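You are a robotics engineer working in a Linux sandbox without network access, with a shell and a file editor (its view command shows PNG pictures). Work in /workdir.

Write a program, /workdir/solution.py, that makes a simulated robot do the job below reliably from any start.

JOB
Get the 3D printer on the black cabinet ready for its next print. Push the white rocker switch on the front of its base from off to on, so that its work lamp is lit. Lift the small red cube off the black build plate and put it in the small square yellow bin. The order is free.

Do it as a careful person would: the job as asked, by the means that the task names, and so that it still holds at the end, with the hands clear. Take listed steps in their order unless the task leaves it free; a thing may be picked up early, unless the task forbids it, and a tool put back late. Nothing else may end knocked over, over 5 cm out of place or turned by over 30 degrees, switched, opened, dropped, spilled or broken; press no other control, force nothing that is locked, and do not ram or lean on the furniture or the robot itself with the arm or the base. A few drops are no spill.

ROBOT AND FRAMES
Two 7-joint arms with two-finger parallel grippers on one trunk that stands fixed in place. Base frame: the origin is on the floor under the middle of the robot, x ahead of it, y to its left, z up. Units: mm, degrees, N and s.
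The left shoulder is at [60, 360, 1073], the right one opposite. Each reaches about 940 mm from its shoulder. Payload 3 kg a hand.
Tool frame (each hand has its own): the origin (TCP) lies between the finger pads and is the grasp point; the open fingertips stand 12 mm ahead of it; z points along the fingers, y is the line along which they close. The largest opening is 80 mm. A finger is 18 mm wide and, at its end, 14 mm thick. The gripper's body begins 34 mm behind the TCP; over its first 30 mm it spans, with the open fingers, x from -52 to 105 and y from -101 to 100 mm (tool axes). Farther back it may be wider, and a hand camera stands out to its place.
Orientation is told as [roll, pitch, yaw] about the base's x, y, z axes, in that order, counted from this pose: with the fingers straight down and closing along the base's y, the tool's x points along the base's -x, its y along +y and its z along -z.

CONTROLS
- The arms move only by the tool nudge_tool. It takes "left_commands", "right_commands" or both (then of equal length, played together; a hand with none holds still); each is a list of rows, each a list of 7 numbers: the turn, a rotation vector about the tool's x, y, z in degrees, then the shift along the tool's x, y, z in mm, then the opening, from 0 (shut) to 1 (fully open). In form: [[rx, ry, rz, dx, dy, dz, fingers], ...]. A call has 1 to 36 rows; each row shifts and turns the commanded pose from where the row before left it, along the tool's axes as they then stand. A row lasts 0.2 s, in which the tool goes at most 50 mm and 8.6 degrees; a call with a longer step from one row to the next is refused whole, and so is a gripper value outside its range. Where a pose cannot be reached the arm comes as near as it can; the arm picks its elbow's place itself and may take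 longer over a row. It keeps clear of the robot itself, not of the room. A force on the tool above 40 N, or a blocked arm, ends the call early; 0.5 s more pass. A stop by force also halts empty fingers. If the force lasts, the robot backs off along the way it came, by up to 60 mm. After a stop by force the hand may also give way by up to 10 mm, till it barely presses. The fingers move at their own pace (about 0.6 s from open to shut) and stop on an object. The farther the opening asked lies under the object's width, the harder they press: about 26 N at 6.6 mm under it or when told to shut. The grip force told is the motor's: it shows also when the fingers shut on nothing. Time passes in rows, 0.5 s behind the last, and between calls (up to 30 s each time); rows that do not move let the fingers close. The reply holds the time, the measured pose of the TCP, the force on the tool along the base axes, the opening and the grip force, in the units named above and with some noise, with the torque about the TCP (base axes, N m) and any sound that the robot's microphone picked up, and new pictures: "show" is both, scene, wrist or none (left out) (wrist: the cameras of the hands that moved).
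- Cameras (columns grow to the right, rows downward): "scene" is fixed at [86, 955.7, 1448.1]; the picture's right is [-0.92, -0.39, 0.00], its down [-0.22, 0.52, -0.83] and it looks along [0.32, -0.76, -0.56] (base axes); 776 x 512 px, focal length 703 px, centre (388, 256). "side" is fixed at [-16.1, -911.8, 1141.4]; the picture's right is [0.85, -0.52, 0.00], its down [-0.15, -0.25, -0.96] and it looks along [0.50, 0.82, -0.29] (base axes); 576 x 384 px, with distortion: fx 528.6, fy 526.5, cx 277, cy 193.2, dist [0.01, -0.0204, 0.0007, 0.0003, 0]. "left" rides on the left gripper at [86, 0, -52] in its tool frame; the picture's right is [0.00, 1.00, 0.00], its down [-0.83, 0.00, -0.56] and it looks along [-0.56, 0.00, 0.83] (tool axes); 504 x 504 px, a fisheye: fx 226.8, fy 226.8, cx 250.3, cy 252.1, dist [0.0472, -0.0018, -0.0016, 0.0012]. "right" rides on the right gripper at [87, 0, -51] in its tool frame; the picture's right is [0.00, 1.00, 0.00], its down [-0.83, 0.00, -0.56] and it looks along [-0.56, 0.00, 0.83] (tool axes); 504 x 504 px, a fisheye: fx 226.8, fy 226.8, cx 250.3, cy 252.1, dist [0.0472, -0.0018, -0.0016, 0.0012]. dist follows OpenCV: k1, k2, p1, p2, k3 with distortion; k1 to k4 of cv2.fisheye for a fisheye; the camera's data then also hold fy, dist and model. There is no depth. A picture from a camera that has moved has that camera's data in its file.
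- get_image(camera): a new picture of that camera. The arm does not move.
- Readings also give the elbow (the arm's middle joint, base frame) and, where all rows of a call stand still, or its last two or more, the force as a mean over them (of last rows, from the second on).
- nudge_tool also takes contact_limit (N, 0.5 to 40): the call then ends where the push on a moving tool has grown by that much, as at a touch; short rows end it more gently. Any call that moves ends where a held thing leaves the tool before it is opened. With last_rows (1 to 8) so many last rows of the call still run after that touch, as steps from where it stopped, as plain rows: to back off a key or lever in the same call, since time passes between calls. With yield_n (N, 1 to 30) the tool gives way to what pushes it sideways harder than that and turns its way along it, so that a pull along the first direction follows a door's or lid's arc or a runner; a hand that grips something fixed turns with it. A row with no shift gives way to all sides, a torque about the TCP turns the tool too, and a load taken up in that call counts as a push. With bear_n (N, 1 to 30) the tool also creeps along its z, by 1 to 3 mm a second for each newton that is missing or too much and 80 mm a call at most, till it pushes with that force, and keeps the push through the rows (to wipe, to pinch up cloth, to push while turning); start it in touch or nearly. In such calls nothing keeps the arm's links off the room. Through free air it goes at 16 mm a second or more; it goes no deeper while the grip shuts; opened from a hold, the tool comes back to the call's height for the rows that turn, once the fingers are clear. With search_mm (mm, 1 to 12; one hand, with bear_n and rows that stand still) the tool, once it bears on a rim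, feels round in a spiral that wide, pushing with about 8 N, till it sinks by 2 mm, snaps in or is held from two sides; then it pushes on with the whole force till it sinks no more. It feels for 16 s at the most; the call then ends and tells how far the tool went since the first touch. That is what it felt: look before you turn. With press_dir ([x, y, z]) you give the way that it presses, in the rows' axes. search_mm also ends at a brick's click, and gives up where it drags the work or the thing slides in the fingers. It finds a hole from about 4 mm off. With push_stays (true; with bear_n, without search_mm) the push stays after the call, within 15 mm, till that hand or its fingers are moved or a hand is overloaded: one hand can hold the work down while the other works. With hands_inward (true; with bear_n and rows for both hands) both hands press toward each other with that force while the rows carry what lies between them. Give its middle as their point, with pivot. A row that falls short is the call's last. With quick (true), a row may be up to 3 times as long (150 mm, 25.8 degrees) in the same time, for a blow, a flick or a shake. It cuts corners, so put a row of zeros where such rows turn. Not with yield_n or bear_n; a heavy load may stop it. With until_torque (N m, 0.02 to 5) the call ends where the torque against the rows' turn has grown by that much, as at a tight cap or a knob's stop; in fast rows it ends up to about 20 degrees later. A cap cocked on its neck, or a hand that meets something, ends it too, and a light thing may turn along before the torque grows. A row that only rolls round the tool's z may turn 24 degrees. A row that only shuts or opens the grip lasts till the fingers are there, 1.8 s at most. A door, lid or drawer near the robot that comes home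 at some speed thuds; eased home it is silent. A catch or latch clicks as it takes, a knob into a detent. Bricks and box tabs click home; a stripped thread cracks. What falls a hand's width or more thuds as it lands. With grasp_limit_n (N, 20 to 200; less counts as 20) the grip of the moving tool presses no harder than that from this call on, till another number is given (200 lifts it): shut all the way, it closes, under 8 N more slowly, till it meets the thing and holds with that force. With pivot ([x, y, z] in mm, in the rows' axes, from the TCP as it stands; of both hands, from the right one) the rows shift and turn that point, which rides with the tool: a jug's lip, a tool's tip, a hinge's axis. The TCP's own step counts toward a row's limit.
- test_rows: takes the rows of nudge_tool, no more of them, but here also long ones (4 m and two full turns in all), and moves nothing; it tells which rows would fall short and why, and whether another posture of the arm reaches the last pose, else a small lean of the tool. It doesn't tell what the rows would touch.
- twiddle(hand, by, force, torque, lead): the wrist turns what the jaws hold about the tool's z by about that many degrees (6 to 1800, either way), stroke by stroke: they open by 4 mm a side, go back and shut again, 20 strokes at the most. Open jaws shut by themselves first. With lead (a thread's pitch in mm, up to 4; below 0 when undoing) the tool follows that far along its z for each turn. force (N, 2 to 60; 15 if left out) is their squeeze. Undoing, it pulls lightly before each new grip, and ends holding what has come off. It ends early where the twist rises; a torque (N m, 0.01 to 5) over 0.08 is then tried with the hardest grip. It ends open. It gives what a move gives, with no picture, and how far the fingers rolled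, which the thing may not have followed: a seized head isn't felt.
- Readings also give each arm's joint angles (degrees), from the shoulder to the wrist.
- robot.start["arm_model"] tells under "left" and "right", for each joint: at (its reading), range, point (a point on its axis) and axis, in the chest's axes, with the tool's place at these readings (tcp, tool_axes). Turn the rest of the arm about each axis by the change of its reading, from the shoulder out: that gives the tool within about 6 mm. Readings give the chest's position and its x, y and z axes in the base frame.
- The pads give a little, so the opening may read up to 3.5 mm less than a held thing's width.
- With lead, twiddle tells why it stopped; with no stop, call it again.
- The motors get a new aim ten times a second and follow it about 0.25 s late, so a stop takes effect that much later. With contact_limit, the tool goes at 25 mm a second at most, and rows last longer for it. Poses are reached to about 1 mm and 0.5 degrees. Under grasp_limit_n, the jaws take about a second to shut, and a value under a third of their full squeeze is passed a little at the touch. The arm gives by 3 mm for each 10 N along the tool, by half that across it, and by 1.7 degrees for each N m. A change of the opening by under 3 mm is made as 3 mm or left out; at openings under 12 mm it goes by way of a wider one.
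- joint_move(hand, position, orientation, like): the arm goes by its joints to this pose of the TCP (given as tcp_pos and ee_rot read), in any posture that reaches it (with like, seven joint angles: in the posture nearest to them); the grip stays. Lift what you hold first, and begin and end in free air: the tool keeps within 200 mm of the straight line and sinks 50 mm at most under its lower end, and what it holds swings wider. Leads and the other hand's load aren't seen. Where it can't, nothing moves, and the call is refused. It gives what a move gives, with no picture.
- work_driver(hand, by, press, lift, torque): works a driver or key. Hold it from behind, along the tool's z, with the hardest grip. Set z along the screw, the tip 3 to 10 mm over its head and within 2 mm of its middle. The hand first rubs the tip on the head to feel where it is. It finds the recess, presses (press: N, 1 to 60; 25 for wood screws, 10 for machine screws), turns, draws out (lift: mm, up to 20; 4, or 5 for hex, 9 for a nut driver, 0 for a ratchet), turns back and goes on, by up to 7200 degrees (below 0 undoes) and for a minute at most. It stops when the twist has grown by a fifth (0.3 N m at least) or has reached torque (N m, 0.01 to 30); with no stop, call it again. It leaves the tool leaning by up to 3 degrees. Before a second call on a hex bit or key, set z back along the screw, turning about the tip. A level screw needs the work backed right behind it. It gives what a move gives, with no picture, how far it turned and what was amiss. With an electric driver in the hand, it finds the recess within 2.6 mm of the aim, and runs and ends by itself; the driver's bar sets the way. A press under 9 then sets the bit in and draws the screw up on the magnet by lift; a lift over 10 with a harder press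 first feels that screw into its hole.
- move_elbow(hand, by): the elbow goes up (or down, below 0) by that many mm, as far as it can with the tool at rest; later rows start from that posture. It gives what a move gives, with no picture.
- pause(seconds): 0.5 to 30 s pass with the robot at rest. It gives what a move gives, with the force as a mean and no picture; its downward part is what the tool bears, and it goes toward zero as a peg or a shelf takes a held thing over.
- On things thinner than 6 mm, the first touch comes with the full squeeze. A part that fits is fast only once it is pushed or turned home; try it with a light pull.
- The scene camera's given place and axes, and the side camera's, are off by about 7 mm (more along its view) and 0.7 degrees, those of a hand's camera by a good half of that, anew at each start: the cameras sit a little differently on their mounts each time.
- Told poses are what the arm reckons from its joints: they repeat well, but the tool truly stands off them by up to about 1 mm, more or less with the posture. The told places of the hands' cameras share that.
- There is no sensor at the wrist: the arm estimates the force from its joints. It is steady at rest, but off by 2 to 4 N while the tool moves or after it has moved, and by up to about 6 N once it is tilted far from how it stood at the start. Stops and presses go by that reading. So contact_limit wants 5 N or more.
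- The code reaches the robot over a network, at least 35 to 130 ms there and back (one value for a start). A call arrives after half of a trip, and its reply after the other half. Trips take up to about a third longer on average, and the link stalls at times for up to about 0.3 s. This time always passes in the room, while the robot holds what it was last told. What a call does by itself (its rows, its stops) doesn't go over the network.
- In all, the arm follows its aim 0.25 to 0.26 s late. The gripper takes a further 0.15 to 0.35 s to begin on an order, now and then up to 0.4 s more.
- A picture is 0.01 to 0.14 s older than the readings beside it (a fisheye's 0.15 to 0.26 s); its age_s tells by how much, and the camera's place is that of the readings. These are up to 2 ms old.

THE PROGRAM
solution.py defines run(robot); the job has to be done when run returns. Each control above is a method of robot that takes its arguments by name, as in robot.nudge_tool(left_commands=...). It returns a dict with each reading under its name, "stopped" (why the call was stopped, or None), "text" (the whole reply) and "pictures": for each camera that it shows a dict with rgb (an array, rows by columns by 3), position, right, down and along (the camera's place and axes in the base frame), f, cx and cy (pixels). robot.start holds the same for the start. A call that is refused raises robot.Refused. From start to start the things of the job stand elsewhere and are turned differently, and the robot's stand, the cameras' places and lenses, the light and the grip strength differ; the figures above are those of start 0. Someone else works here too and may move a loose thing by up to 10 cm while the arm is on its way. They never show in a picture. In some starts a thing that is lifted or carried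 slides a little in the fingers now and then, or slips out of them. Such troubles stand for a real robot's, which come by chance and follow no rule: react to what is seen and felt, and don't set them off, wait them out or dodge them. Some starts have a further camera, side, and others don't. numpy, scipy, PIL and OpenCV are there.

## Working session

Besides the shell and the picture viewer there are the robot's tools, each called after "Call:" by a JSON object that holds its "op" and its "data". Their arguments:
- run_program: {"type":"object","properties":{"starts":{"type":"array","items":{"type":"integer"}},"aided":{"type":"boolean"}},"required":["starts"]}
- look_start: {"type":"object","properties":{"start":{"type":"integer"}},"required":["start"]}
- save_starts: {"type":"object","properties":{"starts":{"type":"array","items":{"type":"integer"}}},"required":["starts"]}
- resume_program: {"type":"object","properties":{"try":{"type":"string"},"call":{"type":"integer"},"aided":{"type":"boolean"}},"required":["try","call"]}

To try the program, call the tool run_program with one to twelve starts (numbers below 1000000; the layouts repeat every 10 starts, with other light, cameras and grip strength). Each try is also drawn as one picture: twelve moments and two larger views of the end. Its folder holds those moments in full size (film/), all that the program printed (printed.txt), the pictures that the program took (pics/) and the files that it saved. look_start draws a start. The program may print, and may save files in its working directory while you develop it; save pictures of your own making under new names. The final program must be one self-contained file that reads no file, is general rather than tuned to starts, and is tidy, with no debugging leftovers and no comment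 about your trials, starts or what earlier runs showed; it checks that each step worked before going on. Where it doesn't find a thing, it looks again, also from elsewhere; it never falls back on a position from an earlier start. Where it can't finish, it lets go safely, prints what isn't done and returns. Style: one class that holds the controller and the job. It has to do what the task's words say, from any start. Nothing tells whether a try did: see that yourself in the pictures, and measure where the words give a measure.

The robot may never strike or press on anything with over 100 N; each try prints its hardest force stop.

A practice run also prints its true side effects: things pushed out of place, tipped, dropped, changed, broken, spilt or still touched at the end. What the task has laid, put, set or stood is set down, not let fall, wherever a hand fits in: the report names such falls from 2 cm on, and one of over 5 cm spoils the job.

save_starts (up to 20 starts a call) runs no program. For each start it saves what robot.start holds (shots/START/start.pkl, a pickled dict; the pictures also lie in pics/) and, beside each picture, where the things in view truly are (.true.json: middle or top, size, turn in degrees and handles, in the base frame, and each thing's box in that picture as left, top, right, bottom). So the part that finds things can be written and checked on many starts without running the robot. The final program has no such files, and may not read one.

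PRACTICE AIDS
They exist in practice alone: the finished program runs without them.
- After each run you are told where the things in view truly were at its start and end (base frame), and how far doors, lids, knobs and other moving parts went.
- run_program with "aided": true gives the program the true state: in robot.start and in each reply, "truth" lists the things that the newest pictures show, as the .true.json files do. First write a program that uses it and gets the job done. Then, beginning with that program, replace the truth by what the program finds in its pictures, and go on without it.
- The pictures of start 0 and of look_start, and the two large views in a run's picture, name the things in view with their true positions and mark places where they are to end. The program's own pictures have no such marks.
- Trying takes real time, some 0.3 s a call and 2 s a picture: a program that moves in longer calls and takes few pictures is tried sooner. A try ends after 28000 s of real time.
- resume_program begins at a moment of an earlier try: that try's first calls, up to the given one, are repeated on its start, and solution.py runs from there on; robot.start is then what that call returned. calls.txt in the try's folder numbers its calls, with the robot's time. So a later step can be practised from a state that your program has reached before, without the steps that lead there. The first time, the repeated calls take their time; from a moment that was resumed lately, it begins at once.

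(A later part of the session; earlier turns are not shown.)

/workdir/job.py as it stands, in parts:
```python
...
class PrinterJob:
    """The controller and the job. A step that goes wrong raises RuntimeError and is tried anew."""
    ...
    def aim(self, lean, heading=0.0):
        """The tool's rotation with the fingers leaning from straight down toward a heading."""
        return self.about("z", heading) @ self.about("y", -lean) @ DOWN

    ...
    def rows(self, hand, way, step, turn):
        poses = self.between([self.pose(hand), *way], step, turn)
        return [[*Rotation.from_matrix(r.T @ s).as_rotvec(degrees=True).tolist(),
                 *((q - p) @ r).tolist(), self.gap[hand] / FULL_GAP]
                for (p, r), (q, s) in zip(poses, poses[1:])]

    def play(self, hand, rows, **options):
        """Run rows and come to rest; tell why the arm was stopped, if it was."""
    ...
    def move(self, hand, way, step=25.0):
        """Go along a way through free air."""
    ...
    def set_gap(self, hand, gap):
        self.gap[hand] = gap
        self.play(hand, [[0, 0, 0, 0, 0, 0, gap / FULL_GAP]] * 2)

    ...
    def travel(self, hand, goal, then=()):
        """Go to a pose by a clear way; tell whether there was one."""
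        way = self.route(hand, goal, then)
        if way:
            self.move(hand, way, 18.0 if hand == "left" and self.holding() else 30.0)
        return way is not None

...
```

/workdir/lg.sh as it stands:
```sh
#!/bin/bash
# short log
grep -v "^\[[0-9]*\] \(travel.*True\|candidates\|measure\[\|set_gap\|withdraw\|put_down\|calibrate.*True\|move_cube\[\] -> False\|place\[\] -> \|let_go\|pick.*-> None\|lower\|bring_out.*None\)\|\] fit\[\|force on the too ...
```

Call:
{"op": "run_program", "data": {"starts": [40,41,42,43,44,45,46,47,48,49], "aided": true}}

```text
start 40: the program ran to its end; ended at 89 s after 68 calls; force stops 0; side effects: none; picture: runs/023_start40/film.png
truly, at the start (base frame, mm): three-d printer light switch middle [575.0, -150.0, 651.0], turned to -12.0 degrees (shut -12.0, open 12.0); test cube middle [763.0, -20.0, 747.0], turned -90.0 degrees; printed bin middle [523.0, 334.0, 620.0], turned 85.0 degrees; filament feed tube middle [744.0, -302.0, 1018.0]; print head middle [716.0, -170.0, 831.0], slid to -0.0 (shut -14.0, open 280.0); filament dryer dry button middle [721.0, -397.0, 812.0], slid to -0.0 (shut 0.0, open 3.0); print head cable middle [727.0, 25.0, 905.0]; filament spool middle [885.0, -412.0, 879.0], turned -172.0 degrees; three-d printer file button middle [596.0, -274.0, 665.0], slid to -0.0 (shut 0.0, open 3.0); three-d printer print button middle [596.0, -236.0, 665.0], slid to -0.0 (shut 0.0, open 3.0); three-d printer purge button middle [578.0, -274.0, 649.0], slid to -0.0 (shut 0.0, open 3.0); three-d printer heat button middle [578.0, -236.0, 649.0], slid to -0.0 (shut 0.0, open 3.0); filament dryer heat dial middle [716.0, -557.0, 812.0], turned to 0.0 degrees (shut 0.0, open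 120.0); filament spool middle [885.0, -492.0, 879.0], turned -172.0 degrees; filament supply tube middle [896.0, -294.0, 753.0]; filament dryer lid middle [883.0, -532.0, 940.0], turned to -0.0 degrees (shut 0.0, open 95.0)
truly, at the end (base frame, mm): three-d printer light switch middle [577.0, -150.0, 651.0], turned to 12.0 degrees (shut -12.0, open 12.0); test cube middle [528.0, 329.0, 616.0], turned -140.0 degrees; printed bin middle [523.0, 334.0, 620.0], turned 85.0 degrees; soldering mat middle [455.0, -558.0, 763.0], turned -89.0 degrees; filament feed tube middle [744.0, -302.0, 1018.0]; filament dryer dry button middle [721.0, -397.0, 812.0], slid to -0.0 (shut 0.0, open 3.0); print head middle [716.0, -170.0, 831.0], slid to -0.0 (shut -14.0, open 280.0); three-d printer file button middle [596.0, -274.0, 665.0], slid to -0.0 (shut 0.0, open 3.0); three-d printer purge button middle [578.0, -274.0, 649.0], slid to -0.0 (shut 0.0, open 3.0); three-d printer print button middle [596.0, -236.0, 665.0], slid to -0.0 (shut 0.0, open 3.0); masking tape roll middle [533.0, -350.0, 620.0], turned 60.0 degrees; three-d printer heat button middle [578.0, -236.0, 649.0], slid to -0.0 (shut 0.0, open 3.0); tape scrap middle [476.0, -187.0, 600.0], turned -15.0 degrees; filament dryer heat dial middle [716.0, -557.0, 812.0], turned to 0.0 degrees (shut 0.0, open 120.0)
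truly, parts that move: three-d printer light switch turns from -12 (shut) to 12 (open) degrees: -12 at the start, -12 to 12 on the way, 12 at the end; print head slides from -14 (shut) to 280 (open) mm: -0 at the start, -0 to -0 on the way, -0 at the end; filament dryer dry button slides from 0 (shut) to 3 (open) mm: -0 at the start, -0 to -0 on the way, -0 at the end; three-d printer file button slides from 0 (shut) to 3 (open) mm: -0 at the start, -0 to -0 on the way, -0 at the end; three-d printer print button slides from 0 (shut) to 3 (open) mm: -0 at the start, -0 to -0 on the way, -0 at the end; three-d printer purge button slides from 0 (shut) to 3 (open) mm: -0 at the start, -0 to -0 on the way, -0 at the end; three-d printer heat button slides from 0 (shut) to 3 (open) mm: -0 at the start, -0 to -0 on the way, -0 at the end; filament dryer heat dial turns from 0 (shut) to 120 (open) degrees: 0 at the start, 0 to 0 on the way, 0 at the end
Done.

start 41: the program ran to its end; ended at 84 s after 68 calls; force stops 0; side effects: none; picture: runs/023_start41/film.png
truly, at the start (base frame, mm): three-d printer light switch middle [575.0, -100.0, 651.0], turned to -12.0 degrees (shut -12.0, open 12.0); test cube middle [763.0, 30.0, 747.0], turned -90.0 degrees; printed bin middle [584.0, 305.0, 620.0], turned -18.0 degrees; filament feed tube middle [744.0, -252.0, 1018.0]; print head middle [716.0, -120.0, 831.0], slid to -0.0 (shut -14.0, open 280.0); filament dryer dry button middle [721.0, -347.0, 812.0], slid to -0.0 (shut 0.0, open 3.0); print head cable middle [727.0, 75.0, 905.0]; filament spool middle [885.0, -362.0, 879.0], turned -172.0 degrees; filament spool middle [885.0, -442.0, 879.0], turned -172.0 degrees; filament dryer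 heat dial middle [716.0, -507.0, 812.0], turned to 0.0 degrees (shut 0.0, open 120.0); three-d printer file button middle [596.0, -224.0, 665.0], slid to -0.0 (shut 0.0, open 3.0); three-d printer print button middle [596.0, -186.0, 665.0], slid to -0.0 (shut 0.0, open 3.0); printer gantry middle [787.0, 108.0, 814.0], slid to -0.0 (shut -16.0, open 240.0); filament dryer lid middle [883.0, -482.0, 940.0], turned to -0.0 degrees (shut 0.0, open 95.0); filament supply tube middle [896.0, -244.0, 753.0]; three-d printer purge button middle [578.0, -224.0, 649.0], slid to -0.0 (shut 0.0, open 3.0)
truly, at the end (base frame, mm): three-d printer light switch middle [577.0, -100.0, 651.0], turned to 12.0 degrees (shut -12.0, open 12.0); test cube middle [595.0, 300.0, 616.0], turned -119.0 degrees; printed bin middle [584.0, 305.0, 620.0], turned -18.0 degrees; soldering mat middle [455.0, -508.0, 763.0], turned -89.0 degrees; filament feed tube middle [744.0, -252.0, 1018.0]; magnetic hook middle [327.0, -380.0, 651.0], turned -90.0 degrees; filament dryer dry button middle [721.0, -347.0, 812.0], slid to -0.0 (shut 0.0, open 3.0); magnetic hook middle [363.0, -336.0, 621.0], turned 180.0 degrees; three-d printer file button middle [596.0, -224.0, 665.0], slid to -0.0 (shut 0.0, open 3.0); masking tape roll middle [533.0, -300.0, 620.0], turned 60.0 degrees; three-d printer purge button middle [578.0, -224.0, 649.0], slid to -0.0 (shut 0.0, open 3.0); filament dryer heat dial middle [716.0, -507.0, 812.0], turned to 0.0 degrees (shut 0.0, open 120.0); magnetic hook middle [327.0, -368.0, 596.0], turned -90.0 degrees; three-d printer print button middle [596.0, -186.0, 665.0], slid to -0.0 (shut 0.0, open 3.0); print head middle [716.0, -120.0, 831.0], slid to -0.0 (shut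 -14.0, open 280.0); three-d printer heat button middle [578.0, -186.0, 649.0], slid to -0.0 (shut 0.0, open 3.0)
truly, parts that move: three-d printer light switch turns from -12 (shut) to 12 (open) degrees: -12 at the start, -12 to 12 on the way, 12 at the end; print head slides from -14 (shut) to 280 (open) mm: -0 at the start, -0 to -0 on the way, -0 at the end; filament dryer dry button slides from 0 (shut) to 3 (open) mm: -0 at the start, -0 to -0 on the way, -0 at the end; filament dryer heat dial turns from 0 (shut) to 120 (open) degrees: 0 at the start, 0 to 0 on the way, 0 at the end; three-d printer file button slides from 0 (shut) to 3 (open) mm: -0 at the start, -0 to -0 on the way, -0 at the end; three-d printer print button slides from 0 (shut) to 3 (open) mm: -0 at the start, -0 to -0 on the way, -0 at the end; printer gantry slides from -16 (shut) to 240 (open) mm: -0 at the start, -0 to -0 on the way, -0 at the end; filament dryer lid turns from 0 (shut) to 95 (open) degrees: -0 at the start, -0 to -0 on the way, -0 at the end
Done.

start 42: the program ran to its end; ended at 144 s after 115 calls; force stops 0; side effects: none; picture: runs/023_start42/film.png
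truly, at the start (base frame, mm): three-d printer light switch middle [575.0, -100.0, 651.0], turned to -12.0 degrees (shut -12.0, open 12.0); test cube middle [763.0, 30.0, 747.0], turned -90.0 degrees; printed bin middle [578.0, 340.0, 620.0], turned -114.0 degrees; filament feed tube middle [744.0, -252.0, 1018.0]; print head middle [716.0, -120.0, 831.0], slid to -0.0 (shut -14.0, open 280.0); filament dryer dry button middle [721.0, -347.0, 812.0], slid to -0.0 (shut 0.0, open 3.0); print head cable middle [727.0, 75.0, 905.0]; three-d printer print button middle [596.0, -186.0, 665.0], slid to -0.0 (shut 0.0, open 3.0); three-d printer file button middle [596.0, -224.0, 665.0], slid to -0.0 (shut 0.0, open 3.0); filament spool middle [885.0, -362.0, 879.0], turned -172.0 degrees; three-d printer power switch middle [650.0, 236.0, 646.0], turned to 12.0 degrees (shut -12.0, open 12.0); three-d printer heat button middle [578.0, -186.0, 649.0], slid to -0.0 (shut 0.0, open 3.0); three-d printer purge button middle [578.0, -224.0, 649.0], slid to -0.0 (shut 0.0, open 3.0); printer gantry middle [787.0, 108.0, 814.0], slid to -0.0 (shut -16.0, open 240.0); filament supply tube middle [897.0, -244.0, 753.0]; purge bin middle [725.0, -212.0, 660.0], turned -90.0 degrees
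truly, at the end (base frame, mm): three-d printer light switch middle [577.0, -100.0, 651.0], turned to 12.0 degrees (shut -12.0, open 12.0); test cube middle [578.0, 340.0, 616.0], turned -160.0 degrees; printed bin middle [578.0, 340.0, 620.0], turned -114.0 degrees; soldering mat middle [455.0, -508.0, 763.0], turned -89.0 degrees; filament feed tube middle [744.0, -252.0, 1018.0]; filament dryer dry button middle [721.0, -347.0, 812.0], slid to -0.0 (shut 0.0, open 3.0); three-d printer file button middle [596.0, -224.0, 665.0], slid to -0.0 (shut 0.0, open 3.0); masking tape roll middle [533.0, -300.0, 620.0], turned 60.0 degrees; three-d printer purge button middle [578.0, -224.0, 649.0], slid to -0.0 (shut 0.0, open 3.0); filament dryer heat dial middle [716.0, -507.0, 812.0], turned to 0.0 degrees (shut 0.0, open 120.0); three-d printer print button middle [596.0, -186.0, 665.0], slid to -0.0 (shut 0.0, open 3.0); print head middle [716.0, -120.0, 831.0], slid to -0.0 (shut -14.0, open 280.0); three-d printer heat button middle [578.0, -186.0, 649.0], slid to -0.0 (shut 0.0, open 3.0); print head cable middle [727.0, 75.0, 905.0]; three-d printer power switch middle [650.0, 236.0, 646.0], turned to 12.0 degrees (shut -12.0, open 12.0); filament dryer hook latch middle [715.0, -600.0, 842.0], turned to 0.0 degrees (shut 0.0, open 70.0)
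truly, parts that move: three-d printer light switch turns from -12 (shut) to 12 (open) degrees: -12 at the start, -12 to 12 on the way, 12 at the end; print head slides from -14 (shut) to 280 (open) mm: -0 at the start, -0 to -0 on the way, -0 at the end; filament dryer dry button slides from 0 (shut) to 3 (open) mm: -0 at the start, -0 to -0 on the way, -0 at the end; three-d printer print button slides from 0 (shut) to 3 (open) mm: -0 at the start, -0 to -0 on the way, -0 at the end; three-d printer file button slides from 0 (shut) to 3 (open) mm: -0 at the start, -0 to -0 on the way, -0 at the end; three-d printer power switch turns from -12 (shut) to 12 (open) degrees: 12 at the start, 12 to 12 on the way, 12 at the end; three-d printer heat button slides from 0 (shut) to 3 (open) mm: -0 at the start, -0 to -0 on the way, -0 at the end; three-d printer purge button slides from 0 (shut) to 3 (open) mm: -0 at the start, -0 to -0 on the way, -0 at the end
move_cube: the cube is no longer where it was
Done.

start 43: the program ran to its end; ended at 86 s after 68 calls; force stops 0; side effects: none; picture: runs/023_start43/film.png
truly, at the start (base frame, mm): three-d printer light switch middle [575.0, -200.0, 651.0], turned to -12.0 degrees (shut -12.0, open 12.0); test cube middle [763.0, -70.0, 747.0], turned -90.0 degrees; printed bin middle [520.0, 284.0, 620.0], turned -6.0 degrees; print head middle [716.0, -220.0, 831.0], slid to -0.0 (shut -14.0, open 280.0); filament feed tube middle [744.0, -352.0, 1018.0]; filament dryer dry button middle [721.0, -447.0, 812.0], slid to -0.0 (shut 0.0, open 3.0); three-d printer print button middle [596.0, -286.0, 665.0], slid to -0.0 (shut 0.0, open 3.0); three-d printer file button middle [596.0, -324.0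, 665.0], slid to -0.0 (shut 0.0, open 3.0); three-d printer heat button middle [578.0, -286.0, 649.0], slid to -0.0 (shut 0.0, open 3.0); three-d printer purge button middle [578.0, -324.0, 649.0], slid to -0.0 (shut 0.0, open 3.0); print head cable middle [727.0, -25.0, 905.0]; purge bin middle [725.0, -312.0, 660.0], turned -90.0 degrees; masking tape roll middle [533.0, -400.0, 620.0], turned 60.0 degrees; filament spool middle [885.0, -462.0, 879.0], turned -172.0 degrees; three-d printer belt knob middle [491.0, -66.0, 672.0], turned to 135.0 degrees (shut 0.0, open 270.0); tape scrap middle [476.0, -237.0, 600.0], turned -15.0 degrees
truly, at the end (base frame, mm): three-d printer light switch middle [577.0, -200.0, 651.0], turned to 12.0 degrees (shut -12.0, open 12.0); test cube middle [528.0, 276.0, 616.0], turned -139.0 degrees; printed bin middle [520.0, 284.0, 620.0], turned -6.0 degrees; filament feed tube middle [744.0, -352.0, 1018.0]; soldering mat middle [455.0, -608.0, 763.0], turned -89.0 degrees; print head middle [716.0, -220.0, 831.0], slid to -0.0 (shut -14.0, open 280.0); three-d printer file button middle [596.0, -324.0, 665.0], slid to -0.0 (shut 0.0, open 3.0); filament dryer dry button middle [721.0, -447.0, 812.0], slid to -0.0 (shut 0.0, open 3.0); three-d printer print button middle [596.0, -286.0, 665.0], slid to -0.0 (shut 0.0, open 3.0); three-d printer purge button middle [578.0, -324.0, 649.0], slid to -0.0 (shut 0.0, open 3.0); magnetic hook middle [363.0, -436.0, 621.0], turned 180.0 degrees; three-d printer heat button middle [578.0, -286.0, 649.0], slid to -0.0 (shut 0.0, open 3.0); masking tape roll middle [533.0, -400.0, 620.0], turned 60.0 degrees; tape scrap middle [476.0, -237.0, 600.0], turned -15.0 degrees; magnetic hook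 middle [327.0, -468.0, 596.0], turned -90.0 degrees; three-d printer belt knob middle [491.0, -66.0, 672.0], turned to 135.0 degrees (shut 0.0, open 270.0)
truly, parts that move: three-d printer light switch turns from -12 (shut) to 12 (open) degrees: -12 at the start, -12 to 12 on the way, 12 at the end; print head slides from -14 (shut) to 280 (open) mm: -0 at the start, -0 to -0 on the way, -0 at the end; filament dryer dry button slides from 0 (shut) to 3 (open) mm: -0 at the start, -0 to -0 on the way, -0 at the end; three-d printer print button slides from 0 (shut) to 3 (open) mm: -0 at the start, -0 to -0 on the way, -0 at the end; three-d printer file button slides from 0 (shut) to 3 (open) mm: -0 at the start, -0 to -0 on the way, -0 at the end; three-d printer heat button slides from 0 (shut) to 3 (open) mm: -0 at the start, -0 to -0 on the way, -0 at the end; three-d printer purge button slides from 0 (shut) to 3 (open) mm: -0 at the start, -0 to -0 on the way, -0 at the end; three-d printer belt knob turns from 0 (shut) to 270 (open) degrees: 135 at the start, 135 to 135 on the way, 135 at the end
Done.

start 44: the program ran to its end; ended at 91 s after 65 calls; force stops 0; side effects: none; picture: runs/023_start44/film.png
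truly, at the start (base frame, mm): three-d printer light switch middle [575.0, -200.0, 651.0], turned to -12.0 degrees (shut -12.0, open 12.0); test cube middle [763.0, -70.0, 747.0], turned -90.0 degrees; printed bin middle [606.0, 263.0, 620.0], turned -10.0 degrees; filament feed tube middle [744.0, -352.0, 1018.0]; print head middle [716.0, -220.0, 831.0], slid to -0.0 (shut -14.0, open 280.0); filament dryer dry button middle [721.0, -447.0, 812.0], slid to -0.0 (shut 0.0, open 3.0); three-d printer file button middle [596.0, -324.0, 665.0], slid to -0.0 (shut 0.0, open 3.0); three-d printer print button middle [596.0, -286.0, 665.0], slid to -0.0 (shut 0.0, open 3.0); print head cable middle [727.0, -25.0, 905.0]; three-d printer purge button middle [578.0, -324.0, 649.0], slid to -0.0 (shut 0.0, open 3.0); three-d printer heat button middle [578.0, -286.0, 649.0], slid to -0.0 (shut 0.0, open 3.0); printer gantry middle [787.0, 8.0, 814.0], slid to -0.0 (shut -16.0, open 240.0); black camera lead middle [734.0, 219.0, 642.0]; three-d printer power switch middle [650.0, 136.0, 646.0], turned to 12.0 degrees (shut -12.0, open 12.0); orange camera lead middle [733.0, 217.0, 634.0]; masking tape roll middle [533.0, -400.0, 620.0], turned 60.0 degrees
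truly, at the end (base frame, mm): three-d printer light switch middle [577.0, -200.0, 651.0], turned to 11.8 degrees (shut -12.0, open 12.0); test cube middle [615.0, 253.0, 616.0], turned -139.0 degrees; printed bin middle [606.0, 263.0, 620.0], turned -10.0 degrees; filament feed tube middle [744.0, -352.0, 1018.0]; soldering mat middle [455.0, -608.0, 763.0], turned -89.0 degrees; print head middle [716.0, -220.0, 831.0], slid to -0.0 (shut -14.0, open 280.0); magnetic hook middle [327.0, -480.0, 651.0], turned -90.0 degrees; three-d printer file button middle [596.0, -324.0, 665.0], slid to -0.0 (shut 0.0, open 3.0); filament dryer dry button middle [721.0, -447.0, 812.0], slid to -0.0 (shut 0.0, open 3.0); three-d printer print button middle [596.0, -286.0, 665.0], slid to -0.0 (shut 0.0, open 3.0); three-d printer purge button middle [578.0, -324.0, 649.0], slid to -0.0 (shut 0.0, open 3.0); three-d printer heat button middle [578.0, -286.0, 649.0], slid to -0.0 (shut 0.0, open 3.0); magnetic hook middle [363.0, -436.0, 621.0], turned -180.0 degrees; masking tape roll middle [533.0, -400.0, 620.0], turned 60.0 degrees; tape scrap middle [476.0, -237.0, 600.0], turned -15.0 degrees; magnetic hook middle [327.0, -468.0, 596.0], turned -90.0 degrees
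truly, parts that move: three-d printer light switch turns from -12 (shut) to 12 (open) degrees: -12 at the start, -12 to 11.8 on the way, 11.8 at the end; print head slides from -14 (shut) to 280 (open) mm: -0 at the start, -0 to -0 on the way, -0 at the end; filament dryer dry button slides from 0 (shut) to 3 (open) mm: -0 at the start, -0 to -0 on the way, -0 at the end; three-d printer file button slides from 0 (shut) to 3 (open) mm: -0 at the start, -0 to -0 on the way, -0 at the end; three-d printer print button slides from 0 (shut) to 3 (open) mm: -0 at the start, -0 to -0 on the way, -0 at the end; three-d printer purge button slides from 0 (shut) to 3 (open) mm: -0 at the start, -0 to -0 on the way, -0 at the end; three-d printer heat button slides from 0 (shut) to 3 (open) mm: -0 at the start, -0 to -0 on the way, -0 at the end; printer gantry slides from -16 (shut) to 240 (open) mm: -0 at the start, -0 to -0 on the way, -0 at the end
Done.

start 45: the program ran to its end; ended at 92 s after 74 calls; force stops 0; side effects: none; picture: runs/023_start45/film.png
truly, at the start (base frame, mm): three-d printer light switch middle [575.0, -150.0, 651.0], turned to -12.0 degrees (shut -12.0, open 12.0); test cube middle [763.0, -20.0, 747.0], turned -90.0 degrees; printed bin middle [622.0, 322.0, 620.0], turned 95.0 degrees; filament feed tube middle [744.0, -302.0, 1018.0]; print head middle [716.0, -170.0, 831.0], slid to -0.0 (shut -14.0, open 280.0); print head cable middle [727.0, 25.0, 905.0]; filament dryer dry button middle [721.0, -397.0, 812.0], slid to -0.0 (shut 0.0, open 3.0); three-d printer print button middle [596.0, -236.0, 665.0], slid to -0.0 (shut 0.0, open 3.0); three-d printer file button middle [596.0, -274.0, 665.0], slid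 to -0.0 (shut 0.0, open 3.0); three-d printer heat button middle [578.0, -236.0, 649.0], slid to -0.0 (shut 0.0, open 3.0); three-d printer purge button middle [578.0, -274.0, 649.0], slid to -0.0 (shut 0.0, open 3.0); printer gantry middle [787.0, 58.0, 814.0], slid to -0.0 (shut -16.0, open 240.0); masking tape roll middle [533.0, -350.0, 620.0], turned 60.0 degrees; purge bin middle [725.0, -262.0, 660.0], turned -90.0 degrees; three-d printer power switch middle [650.0, 186.0, 646.0], turned to 12.0 degrees (shut -12.0, open 12.0); filament spool middle [885.0, -412.0, 879.0], turned -172.0 degrees
truly, at the end (base frame, mm): three-d printer light switch middle [577.0, -150.0, 651.0], turned to 12.0 degrees (shut -12.0, open 12.0); test cube middle [633.0, 318.0, 616.0], turned -130.0 degrees; printed bin middle [623.0, 322.0, 620.0], turned 95.0 degrees; soldering mat middle [455.0, -558.0, 763.0], turned -89.0 degrees; filament feed tube middle [744.0, -302.0, 1018.0]; magnetic hook middle [327.0, -430.0, 651.0], turned -90.0 degrees; filament dryer dry button middle [721.0, -397.0, 812.0], slid to -0.0 (shut 0.0, open 3.0); magnetic hook middle [363.0, -386.0, 621.0], turned -180.0 degrees; print head middle [716.0, -170.0, 831.0], slid to -0.0 (shut -14.0, open 280.0); three-d printer file button middle [596.0, -274.0, 665.0], slid to -0.0 (shut 0.0, open 3.0); three-d printer purge button middle [578.0, -274.0, 649.0], slid to -0.0 (shut 0.0, open 3.0); three-d printer print button middle [596.0, -236.0, 665.0], slid to -0.0 (shut 0.0, open 3.0); masking tape roll middle [533.0, -350.0, 620.0], turned 60.0 degrees; three-d printer heat button middle [578.0, -236.0, 649.0], slid to -0.0 (shut 0.0, open 3.0); magnetic hook middle [327.0, -418.0, 596.0], turned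 -90.0 degrees; tape scrap middle [476.0, -187.0, 600.0], turned -15.0 degrees
truly, parts that move: three-d printer light switch turns from -12 (shut) to 12 (open) degrees: -12 at the start, -12 to 12 on the way, 12 at the end; print head slides from -14 (shut) to 280 (open) mm: -0 at the start, -0 to -0 on the way, -0 at the end; filament dryer dry button slides from 0 (shut) to 3 (open) mm: -0 at the start, -0 to -0 on the way, -0 at the end; three-d printer print button slides from 0 (shut) to 3 (open) mm: -0 at the start, -0 to -0 on the way, -0 at the end; three-d printer file button slides from 0 (shut) to 3 (open) mm: -0 at the start, -0 to -0 on the way, -0 at the end; three-d printer heat button slides from 0 (shut) to 3 (open) mm: -0 at the start, -0 to -0 on the way, -0 at the end; three-d printer purge button slides from 0 (shut) to 3 (open) mm: -0 at the start, -0 to -0 on the way, -0 at the end; printer gantry slides from -16 (shut) to 240 (open) mm: -0 at the start, -0 to -0 on the way, -0 at the end
Done.

start 46: the program ran to its end; ended at 130 s after 101 calls; force stops 1, the hardest at 40 N; side effects: none; picture: runs/023_start46/film.png
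truly, at the start (base frame, mm): three-d printer light switch middle [575.0, -200.0, 651.0], turned to -12.0 degrees (shut -12.0, open 12.0); test cube middle [763.0, -70.0, 747.0], turned -90.0 degrees; printed bin middle [605.0, 234.0, 620.0], turned 31.0 degrees; filament feed tube middle [744.0, -352.0, 1018.0]; print head middle [716.0, -220.0, 831.0], slid to -0.0 (shut -14.0, open 280.0); print head cable middle [727.0, -25.0, 905.0]; printer gantry middle [787.0, 8.0, 814.0], slid to -0.0 (shut -16.0, open 240.0); filament dryer dry button middle [721.0, -447.0, 812.0], slid to -0.0 (shut 0.0, open 3.0); three-d printer power switch middle [650.0, 136.0, 646.0], turned to 12.0 degrees (shut -12.0, open 12.0); three-d printer print button middle [596.0, -286.0, 665.0], slid to -0.0 (shut 0.0, open 3.0); filament spool middle [885.0, -462.0, 879.0], turned -172.0 degrees; three-d printer file button middle [596.0, -324.0, 665.0], slid to -0.0 (shut 0.0, open 3.0); black camera lead middle [734.0, 219.0, 642.0]; three-d printer heat button middle [578.0, -286.0, 649.0], slid to -0.0 (shut 0.0, open 3.0); three-d printer purge button middle [578.0, -324.0, 649.0], slid to -0.0 (shut 0.0, open 3.0); orange camera lead middle [733.0, 217.0, 634.0]
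truly, at the end (base frame, mm): three-d printer light switch middle [577.0, -200.0, 651.0], turned to 12.0 degrees (shut -12.0, open 12.0); test cube middle [606.0, 236.0, 616.0], turned -110.0 degrees; printed bin middle [606.0, 234.0, 620.0], turned 31.0 degrees; filament feed tube middle [744.0, -352.0, 1018.0]; soldering mat middle [455.0, -608.0, 763.0], turned -89.0 degrees; print head middle [716.0, -220.0, 831.0], slid to -0.0 (shut -14.0, open 280.0); magnetic hook middle [327.0, -480.0, 651.0], turned -90.0 degrees; three-d printer file button middle [596.0, -324.0, 665.0], slid to -0.0 (shut 0.0, open 3.0); filament dryer dry button middle [721.0, -447.0, 812.0], slid to -0.0 (shut 0.0, open 3.0); three-d printer print button middle [596.0, -286.0, 665.0], slid to -0.0 (shut 0.0, open 3.0); three-d printer purge button middle [578.0, -324.0, 649.0], slid to -0.0 (shut 0.0, open 3.0); three-d printer heat button middle [578.0, -286.0, 649.0], slid to -0.0 (shut 0.0, open 3.0); masking tape roll middle [533.0, -400.0, 620.0], turned 60.0 degrees; tape scrap middle [476.0, -237.0, 600.0], turned -15.0 degrees; three-d printer belt knob middle [491.0, -66.0, 672.0], turned to 135.0 degrees (shut 0.0, open 270.0)
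truly, parts that move: three-d printer light switch turns from -12 (shut) to 12 (open) degrees: -12 at the start, -12 to 12 on the way, 12 at the end; print head slides from -14 (shut) to 280 (open) mm: -0 at the start, -0 to -0 on the way, -0 at the end; printer gantry slides from -16 (shut) to 240 (open) mm: -0 at the start, -0 to -0 on the way, -0 at the end; filament dryer dry button slides from 0 (shut) to 3 (open) mm: -0 at the start, -0 to -0 on the way, -0 at the end; three-d printer power switch turns from -12 (shut) to 12 (open) degrees: 12 at the start, 12 to 12 on the way, 12 at the end; three-d printer print button slides from 0 (shut) to 3 (open) mm: -0 at the start, -0 to -0 on the way, -0 at the end; three-d printer file button slides from 0 (shut) to 3 (open) mm: -0 at the start, -0 to -0 on the way, -0 at the end; three-d printer heat button slides from 0 (shut) to 3 (open) mm: -0 at the start, -0 to -0 on the way, -0 at the end
Done.

start 47: the program ran to its end; ended at 135 s after 105 calls; force stops 0; side effects: none; picture: runs/023_start47/film.png
truly, at the start (base frame, mm): three-d printer light switch middle [575.0, -200.0, 651.0], turned to -12.0 degrees (shut -12.0, open 12.0); test cube middle [763.0, -70.0, 747.0], turned -90.0 degrees; printed bin middle [532.0, 250.0, 620.0], turned -143.0 degrees; print head middle [716.0, -220.0, 831.0], slid to -0.0 (shut -14.0, open 280.0); filament feed tube middle [744.0, -352.0, 1018.0]; print head cable middle [727.0, -25.0, 905.0]; three-d printer print button middle [596.0, -286.0, 665.0], slid to -0.0 (shut 0.0, open 3.0); three-d printer file button middle [596.0, -324.0, 665.0], slid to -0.0 (shut 0.0, open 3.0); three-d printer heat button middle [578.0, -286.0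, 649.0], slid to -0.0 (shut 0.0, open 3.0); filament dryer dry button middle [721.0, -447.0, 812.0], slid to -0.0 (shut 0.0, open 3.0); three-d printer purge button middle [578.0, -324.0, 649.0], slid to -0.0 (shut 0.0, open 3.0); three-d printer belt knob middle [491.0, -66.0, 672.0], turned to 135.0 degrees (shut 0.0, open 270.0); printer gantry middle [787.0, 8.0, 814.0], slid to -0.0 (shut -16.0, open 240.0); tape scrap middle [476.0, -237.0, 600.0], turned -15.0 degrees; masking tape roll middle [533.0, -400.0, 620.0], turned 60.0 degrees; three-d printer power switch middle [650.0, 136.0, 646.0], turned to 12.0 degrees (shut -12.0, open 12.0)
truly, at the end (base frame, mm): three-d printer light switch middle [577.0, -200.0, 651.0], turned to 12.0 degrees (shut -12.0, open 12.0); test cube middle [531.0, 252.0, 616.0], turned -101.0 degrees; printed bin middle [532.0, 250.0, 620.0], turned -143.0 degrees; filament feed tube middle [744.0, -352.0, 1018.0]; soldering mat middle [455.0, -608.0, 763.0], turned -89.0 degrees; print head middle [716.0, -220.0, 831.0], slid to -0.0 (shut -14.0, open 280.0); magnetic hook middle [327.0, -480.0, 651.0], turned -90.0 degrees; three-d printer file button middle [596.0, -324.0, 665.0], slid to -0.0 (shut 0.0, open 3.0); filament dryer dry button middle [721.0, -447.0, 812.0], slid to -0.0 (shut 0.0, open 3.0); three-d printer print button middle [596.0, -286.0, 665.0], slid to -0.0 (shut 0.0, open 3.0); three-d printer purge button middle [578.0, -324.0, 649.0], slid to -0.0 (shut 0.0, open 3.0); three-d printer heat button middle [578.0, -286.0, 649.0], slid to -0.0 (shut 0.0, open 3.0); magnetic hook middle [363.0, -436.0, 621.0], turned 180.0 degrees; masking tape roll middle [533.0, -400.0, 620.0], turned 60.0 degrees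; tape scrap middle [476.0, -237.0, 600.0], turned -15.0 degrees; magnetic hook middle [327.0, -468.0, 596.0], turned -90.0 degrees
truly, parts that move: three-d printer light switch turns from -12 (shut) to 12 (open) degrees: -12 at the start, -12 to 12 on the way, 12 at the end; print head slides from -14 (shut) to 280 (open) mm: -0 at the start, -0 to -0 on the way, -0 at the end; three-d printer print button slides from 0 (shut) to 3 (open) mm: -0 at the start, -0 to -0 on the way, -0 at the end; three-d printer file button slides from 0 (shut) to 3 (open) mm: -0 at the start, -0 to -0 on the way, -0 at the end; three-d printer heat button slides from 0 (shut) to 3 (open) mm: -0 at the start, -0 to -0 on the way, -0 at the end; filament dryer dry button slides from 0 (shut) to 3 (open) mm: -0 at the start, -0 to -0 on the way, -0 at the end; three-d printer purge button slides from 0 (shut) to 3 (open) mm: -0 at the start, -0 to -0 on the way, -0 at the end; three-d printer belt knob turns from 0 (shut) to 270 (open) degrees: 135 at the start, 135 to 135 on the way, 135 at the end
Done.

start 48: the program ran to its end; ended at 136 s after 115 calls; force stops 0; side effects: none; picture: runs/023_start48/film.png
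truly, at the start (base frame, mm): three-d printer light switch middle [575.0, -150.0, 651.0], turned to -12.0 degrees (shut -12.0, open 12.0); test cube middle [763.0, -20.0, 747.0], turned -90.0 degrees; printed bin middle [540.0, 230.0, 620.0], turned -121.0 degrees; filament feed tube middle [744.0, -302.0, 1018.0]; print head middle [716.0, -170.0, 831.0], slid to -0.0 (shut -14.0, open 280.0); three-d printer print button middle [596.0, -236.0, 665.0], slid to -0.0 (shut 0.0, open 3.0); print head cable middle [727.0, 25.0, 905.0]; three-d printer file button middle [596.0, -274.0, 665.0], slid to -0.0 (shut 0.0, open 3.0); filament dryer dry button middle [721.0, -397.0, 812.0], slid to -0.0 (shut 0.0, open 3.0); three-d printer heat button middle [578.0, -236.0, 649.0], slid to -0.0 (shut 0.0, open 3.0); three-d printer purge button middle [578.0, -274.0, 649.0], slid to -0.0 (shut 0.0, open 3.0); three-d printer belt knob middle [491.0, -16.0, 672.0], turned to 135.0 degrees (shut 0.0, open 270.0); tape scrap middle [476.0, -187.0, 600.0], turned -15.0 degrees; masking tape roll middle [533.0, -350.0, 620.0], turned 60.0 degrees; soldering mat middle [455.0, -558.0, 763.0], turned -89.0 degrees; printer gantry middle [787.0, 58.0, 814.0], slid to -0.0 (shut -16.0, open 240.0)
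truly, at the end (base frame, mm): three-d printer light switch middle [577.0, -150.0, 651.0], turned to 12.0 degrees (shut -12.0, open 12.0); test cube middle [541.0, 229.0, 616.0], turned -120.0 degrees; printed bin middle [540.0, 230.0, 620.0], turned -121.0 degrees; soldering mat middle [455.0, -558.0, 763.0], turned -89.0 degrees; filament feed tube middle [744.0, -302.0, 1018.0]; magnetic hook middle [327.0, -430.0, 651.0], turned -90.0 degrees; filament dryer dry button middle [721.0, -397.0, 812.0], slid to -0.0 (shut 0.0, open 3.0); magnetic hook middle [363.0, -386.0, 621.0], turned -180.0 degrees; three-d printer file button middle [596.0, -274.0, 665.0], slid to -0.0 (shut 0.0, open 3.0); print head middle [716.0, -170.0, 831.0], slid to -0.0 (shut -14.0, open 280.0); three-d printer purge button middle [578.0, -274.0, 649.0], slid to -0.0 (shut 0.0, open 3.0); three-d printer print button middle [596.0, -236.0, 665.0], slid to -0.0 (shut 0.0, open 3.0); masking tape roll middle [533.0, -350.0, 620.0], turned 60.0 degrees; three-d printer heat button middle [578.0, -236.0, 649.0], slid to -0.0 (shut 0.0, open 3.0); magnetic hook middle [327.0, -418.0, 596.0], turned -90.0 degrees; tape scrap middle [476.0, -187.0, 600.0], turned -15.0 degrees
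truly, parts that move: three-d printer light switch turns from -12 (shut) to 12 (open) degrees: -12 at the start, -12 to 12 on the way, 12 at the end; print head slides from -14 (shut) to 280 (open) mm: -0 at the start, -0 to -0 on the way, -0 at the end; three-d printer print button slides from 0 (shut) to 3 (open) mm: -0 at the start, -0 to -0 on the way, -0 at the end; three-d printer file button slides from 0 (shut) to 3 (open) mm: -0 at the start, -0 to -0 on the way, -0 at the end; filament dryer dry button slides from 0 (shut) to 3 (open) mm: -0 at the start, -0 to -0 on the way, -0 at the end; three-d printer heat button slides from 0 (shut) to 3 (open) mm: -0 at the start, -0 to -0 on the way, -0 at the end; three-d printer purge button slides from 0 (shut) to 3 (open) mm: -0 at the start, -0 to -0 on the way, -0 at the end; three-d printer belt knob turns from 0 (shut) to 270 (open) degrees: 135 at the start, 135 to 135 on the way, 135 at the end
move_cube: the cube is no longer where it was
Done.

start 49: the program ran to its end; ended at 99 s after 82 calls; force stops 0; side effects: none; picture: runs/023_start49/film.png
truly, at the start (base frame, mm): three-d printer light switch middle [575.0, -150.0, 651.0], turned to -12.0 degrees (shut -12.0, open 12.0); test cube middle [763.0, -20.0, 747.0], turned -90.0 degrees; printed bin middle [574.0, 256.0, 620.0], turned 94.0 degrees; filament feed tube middle [744.0, -302.0, 1018.0]; print head middle [716.0, -170.0, 831.0], slid to -0.0 (shut -14.0, open 280.0); print head cable middle [727.0, 25.0, 905.0]; filament dryer dry button middle [721.0, -397.0, 812.0], slid to -0.0 (shut 0.0, open 3.0); printer gantry middle [787.0, 58.0, 814.0], slid to -0.0 (shut -16.0, open 240.0); filament spool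 middle [885.0, -412.0, 879.0], turned -172.0 degrees; three-d printer print button middle [596.0, -236.0, 665.0], slid to -0.0 (shut 0.0, open 3.0); three-d printer file button middle [596.0, -274.0, 665.0], slid to -0.0 (shut 0.0, open 3.0); three-d printer heat button middle [578.0, -236.0, 649.0], slid to -0.0 (shut 0.0, open 3.0); three-d printer purge button middle [578.0, -274.0, 649.0], slid to -0.0 (shut 0.0, open 3.0); three-d printer power switch middle [650.0, 186.0, 646.0], turned to 12.0 degrees (shut -12.0, open 12.0); filament dryer heat dial middle [716.0, -557.0, 812.0], turned to 0.0 degrees (shut 0.0, open 120.0); filament spool middle [885.0, -492.0, 879.0], turned -172.0 degrees
truly, at the end (base frame, mm): three-d printer light switch middle [577.0, -150.0, 651.0], turned to 12.0 degrees (shut -12.0, open 12.0); test cube middle [574.0, 257.0, 616.0], turned 101.0 degrees; printed bin middle [575.0, 256.0, 620.0], turned 94.0 degrees; soldering mat middle [455.0, -558.0, 763.0], turned -89.0 degrees; filament feed tube middle [744.0, -302.0, 1018.0]; filament dryer dry button middle [721.0, -397.0, 812.0], slid to -0.0 (shut 0.0, open 3.0); three-d printer file button middle [596.0, -274.0, 665.0], slid to -0.0 (shut 0.0, open 3.0); print head middle [716.0, -170.0, 831.0], slid to -0.0 (shut -14.0, open 280.0); three-d printer purge button middle [578.0, -274.0, 649.0], slid to -0.0 (shut 0.0, open 3.0); three-d printer print button middle [596.0, -236.0, 665.0], slid to -0.0 (shut 0.0, open 3.0); masking tape roll middle [533.0, -350.0, 620.0], turned 60.0 degrees; three-d printer heat button middle [578.0, -236.0, 649.0], slid to -0.0 (shut 0.0, open 3.0); tape scrap middle [476.0, -187.0, 600.0], turned -15.0 degrees; filament dryer heat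 dial middle [716.0, -557.0, 812.0], turned to 0.0 degrees (shut 0.0, open 120.0)
truly, parts that move: three-d printer light switch turns from -12 (shut) to 12 (open) degrees: -12 at the start, -12 to 12 on the way, 12 at the end; print head slides from -14 (shut) to 280 (open) mm: -0 at the start, -0 to -0 on the way, -0 at the end; filament dryer dry button slides from 0 (shut) to 3 (open) mm: -0 at the start, -0 to -0 on the way, -0 at the end; printer gantry slides from -16 (shut) to 240 (open) mm: -0 at the start, -0 to -0 on the way, -0 at the end; three-d printer print button slides from 0 (shut) to 3 (open) mm: -0 at the start, -0 to -0 on the way, -0 at the end; three-d printer file button slides from 0 (shut) to 3 (open) mm: -0 at the start, -0 to -0 on the way, -0 at the end; three-d printer heat button slides from 0 (shut) to 3 (open) mm: -0 at the start, -0 to -0 on the way, -0 at the end; three-d printer purge button slides from 0 (shut) to 3 (open) mm: -0 at the start, -0 to -0 on the way, -0 at the end
move_cube: the left hand was stopped in row 7 (left hand): the held thing left the tool; the commanded pose is now the measured one
Done.
```

```bash
cd /workdir; python sm.py 023 | cut -c1-420; ./lg.sh 023_start49 200 | sed -n 10,60p; ./lg.sh 023_start46 200 | grep -B4 -A6 NUDGE
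```

```text
023_start40 press[-2.3, -130.4, 69.7] | orgTrue [576.8, -20.4, 600.2] yaw -0.32 | cube[766.0, -18.9, 747.1] | grasp R53/0 False | firm=True | lower R0/-50 dz=-1 gap 24.4 | cube[531.0, 328.1, 611.7]
023_start41 press[-2.8, -129.4, 70.4] | orgTrue [578.4, 28.6, 600.1] yaw 0.07 | cube[765.0, 30.5, 747.0] | grasp R53/3 False | firm=True | lower R0/-30 dz=0 gap 24.9 | cube[598.7, 297.5, 611.6]
023_start42 press[-2.7, -130.0, 70.2] | orgTrue [577.0, 29.9, 600.4] yaw 0.44 | cube[763.0, 29.6, 747.3] | ! the cube is no longer where it was | cube[710.1, -8.7, 747.3] | bed 72.0 | cube[642.5, -9.1, 747.3] | grasp R20/-2 False | firm=True | lower R10/-70 dz=1 gap 24.9 | cube[579.3, 336.0, 611.9] | bed 5.7
023_start43 press[-2.5, -129.6, 68.8] | orgTrue [576.5, -70.1, 599.9] yaw 0.40 | cube[765.2, -71.0, 746.8] | grasp R53/2 False | firm=True | lower R0/-50 dz=-0 gap 25.0 | cube[530.6, 272.6, 611.4]
023_start44 press[-2.2, -130.1, 69.5] | orgTrue [575.0, -69.8, 600.4] yaw 0.80 | cube[763.0, -70.3, 747.3] | grasp R53/-1 False | firm=True | lower R0/-50 dz=1 gap 24.4 | cube[619.2, 248.9, 612.0]
023_start45 press[-3.0, -129.9, 68.8] | orgTrue [577.1, -20.5, 599.8] yaw -0.28 | cube[763.5, -20.4, 746.7] | grasp R53/1 False | firm=True | lower R0/-40 dz=1 gap 24.9 | cube[636.6, 314.1, 611.3]
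023_start46 press[-2.8, -130.1, 69.3] | orgTrue [574.9, -70.5, 600.1] yaw 0.66 | cube[764.9, -69.3, 747.0] | FORCE | bed 71.9 | cube[692.5, -70.4, 747.0] | grasp R20/1 False | firm=True | lower R10/-20 dz=0 gap 24.7 | cube[611.9, 234.6, 611.6] | bed 9.3
023_start47 press[-2.6, -130.3, 68.9] | orgTrue [575.5, -69.4, 600.2] yaw 0.36 | cube[766.4, -69.8, 747.1] | bed 73.0 | cube[692.9, -70.6, 747.1] | grasp R20/1 False | firm=True | lower R10/-10 dz=1 gap 25.0 | cube[536.4, 251.2, 611.7] | bed 5.6
023_start48 press[-2.8, -130.6, 68.8] | orgTrue [576.8, -20.1, 600.4] yaw 0.16 | cube[765.5, -20.6, 747.3] | ! the cube is no longer where it was | cube[770.2, 77.0, 747.3] | bed 91.4 | cube[681.6, 76.5, 747.3] | grasp R20/2 False | firm=True | lower R10/-30 dz=1 gap 24.2 | cube[544.3, 226.3, 611.9] | bed 5.6
023_start49 press[-2.8, -129.9, 69.2] | orgTrue [577.5, -20.1, 600.3] yaw -0.09 | cube[764.4, -20.4, 747.2] | grasp R53/1 False | firm=True | LOST | ! the left hand was stopped in row 7 (left hand): the held thing left t | cube[626.5, 158.4, 692.8] | grasp R20/-37 False | firm=True | lower R10/-40 dz=1 gap 25.1 | cube[579.1, 253.2, 611.8]
[42] find['bin'] -> [-3.1, 276.8, 20.0, 3.3] base [574.8, 256.6, 620.3]
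[46] find['cube'] -> [187.0, 0.0, 146.9, 0.8] base [764.4, -20.4, 747.2]
[48] still_there['cube', [187.0, 0.0, 146.9, 0.8], 9] -> True
[51] feel['left', [[180.0, -0.1, 153.9], 'R53/1'], 4.0, 8] -> False at [[180.0, 0.1, 153.2], 'R53/1'] gap 48.0 F [-0.5, 0.1, -2.3]
      TRUTH test cube ([763.0, -20.0, 747.0], -89.0, None)
[52] way_out[[180.0, 0.1, 153.2], 'R53/1'] -> [132.1, -0.6, 189.3]
      TRUTH test cube ([715.0, -21.0, 782.0], -89.0, None)
[55] grip_is_firm[] -> True
      NUDGE stopped in row 7 (left hand): the held thing left the tool; the commanded pose is now the measured one | 
      TRUTH test cube ([624.0, 158.0, 693.0], -128.0, None)
[58] travel['left', [[-2.3, 276.5, 99.8], 'R0/-30'], [[[-2.3, 276.5, 29.8], 'R0/-30']]] RAISED the left hand was stopped in row 7 (left hand): the held thing left the tool; the commanded pose is now t
[58] place[] RAISED the left hand was stopped in row 7 (left hand): the held thing left the tool; the commanded pose is now the measured one
[58] move_cube[] RAISED the left hand was stopped in row 7 (left hand): the held thing left the tool; the commanded pose is now the measured one
      TRUTH test cube ([624.0, 158.0, 692.0], 68.0, None)
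[64] find['cube'] -> [48.8, 178.6, 92.5, -37.4] base [626.5, 158.4, 692.8]
[66] still_there['cube', [48.8, 178.6, 92.5, -37.4], 9] -> True
[70] feel['left', [[48.8, 178.6, 101.5], 'R20/-37'], 4.0, 8] -> False at [[48.5, 179.2, 100.5], 'R20/-37'] gap 48.4 F [-0.1, -1.1, -1.4]
      TRUTH test cube ([625.0, 159.0, 693.0], -103.0, None)
[71] way_out[[48.5, 179.2, 100.5], 'R20/-37'] -> [48.5, 179.2, 155.5]
      TRUTH test cube ([626.0, 160.0, 748.0], -115.0, None)
      TRUTH test cube ([626.0, 160.0, 748.0], -116.0, None)
[74] grip_is_firm[] -> True
      TRUTH test cube ([573.0, 257.0, 687.0], -39.0, None)
[79] still_there['bin', [-3.1, 276.8, 20.0, 3.3], 9] -> True
      TRUTH test cube ([574.0, 257.0, 619.0], -41.0, None)
      TRUTH printed bin ([575.0, 256.0, 620.0], 94.0, None)
[85] feel['left', [[-2.3, 276.4, 13.5], 'R10/-40'], 3.0, 6] -> True at [[-2.0, 275.5, 26.3], 'R10/-40'] gap 25.1 F [-0.2, -1.2, -1.5]
[85] still_there['bin', [-3.1, 276.8, 20.0, 3.3], 22] -> True
      TRUTH test cube ([574.0, 257.0, 616.0], 101.0, None)
[90] find['cube'] -> [1.3, 273.3, 11.5, 48.0] base [579.1, 253.2, 611.8]
[94] find['bin'] -> [-2.5, 275.7, 20.0, 3.2] base [575.4, 255.6, 620.3]
[94] move_cube[] -> True
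[94] restore_bed[] -> True
[42] find['bin'] -> [35.8, 305.0, 20.0, 30.3] base [607.2, 234.8, 620.1]
      TRUTH print bed ([857.0, -69.0, 725.0], None, 0.0)
[46] find['cube'] -> [190.0, -1.0, 146.9, -0.5] base [764.9, -69.3, 747.0]
[49] measure_bed[] -> None bed -0.6
      NUDGE stopped in row 11 (left hand): the force on the tool passed its limit at 40 N (the readings are from after the | 
[56] feel['left', [[150.1, 41.0, 142.3], 'R38/0'], 2.0, 6] -> True at [[144.5, 41.4, 149.6], 'R38/0'] gap 4.2 F [0.1, -0.2, -0.2]
      TRUTH test cube ([691.0, -70.0, 747.0], -90.0, None)
      TRUTH build plate ([772.0, -70.0, 733.0], -90.0, None)
      TRUTH print bed ([785.0, -69.0, 725.0], None, 71.3)
[62] feel['left', [[69.3, 41.0, 149.2], 'R38/0'], 5.0, 16] -> False at [[72.8, 41.4, 149.1], 'R39/0'] gap 0.0 F [4.0, 2.2, 14.4]
      TRUTH test cube ([690.0, -71.0, 747.0], -90.0, None)
```

```bash
cd /workdir && cat exp2.py | head -50; grep -n "origin\|calibrate" runs/023_start46/log.txt; awk '$2>=48 && $2<=64' runs/023_start46/calls.txt
```

```text
def run(robot):
    np.set_printoptions(precision=1,suppress=True)
    J=PrinterJob(robot); J.origin=np.array([576,-70,600.]); J.gap={'left':80.,'right':0.}; J.bed=83
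    def T(tag):
        t=J.state.get('truth'); t=t['things'] if isinstance(t,dict) else t
        print(str(tag)[:60],J.pose('left')[0],'F',J.state['left_contact_force'],[x.get('now',x['centre'][:2]) for x in t if x['name'] in('test cube','build plate','print bed')])
    J.set_gap('left',0.)
    R=J.aim(38); p=np.array([144-83,45,149.4])
    J.travel('left',(p-16*R[:,2],R))
    J.feel('left',(p+9*R[:,2],R),2,6);T('touch')
    inv=R.T
    def rel(d,n,**k):
        rows=[[0,0,0,*(np.array(d,float)@R/n).tolist(),0]]*n
        return J.play('left',rows+[[0]*7],**k)
    T(rel((0,0,-2),2));T(rel((0,0,-2),2));T(rel((0,0,-1),1))
    for k in range(5): T(rel((15,0,0),3))
    for k in range(2): T(rel((-40,0,0),8))
    T(rel((75,0,0),15,contact_limit=15))
    T(rel((0,0,15),5))
3:[4] calibrate['left'] -> True [-4.6, -3.1, 1.7]
4:[4] calibrate['right'] -> True [1.3, 0.5, -1.6]
5:[4] find_printer[] -> None origin [578.0, -71.4, 593.8] yaw 0.66
13:[30] switch_lamp_on[] -> True origin [574.9, -70.5, 600.1] yaw 0.66
40 48.7 s nudge_tool
41 48.8 s get_image
42 50.8 s nudge_tool
43 51.6 s test_rows
44 53.4 s nudge_tool
45 56.0 s nudge_tool
46 57.5 s nudge_tool
47 61.5 s nudge_tool
48 63.1 s nudge_tool
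```

```bash
cd /workdir && cat > exp3.py <<'E'

def run(robot):
    np.set_printoptions(precision=1,suppress=True)
    J=PrinterJob(robot); J.origin=np.array([576,-70,600.]); J.gap={'left':0.,'right':0.}; J.bed=0
    rng=np.random.default_rng(1)
    for gap,lean,step in ((0.,38,2.),(16.,38,2.),(0.,38,1.),(0.,33,2.)):
        J.set_gap('left',gap); R=J.aim(lean); out=[]
        for k in range(16):
            p=np.array([141+rng.uniform(-2,2),50+rng.uniform(-4,10),149.4])
            g=(p-(7+rng.uniform(0,2))*R[:,2],R)
            if k==0: print('travel',J.travel('left',g))
            else: J.move('left',[g],6)
            s=J.play('left',J.rows('left',[(p+9*R[:,2],R)],step,3.),contact_limit=6)
            out.append('F' if s and '40 N' in s else '.' if s else 'x')
        print(gap,lean,step,''.join(out))
        J.move('left',[(p-25*R[:,2],R)],6)
E
cat job.py exp3.py > solution.py
```

```text
(no output)
```

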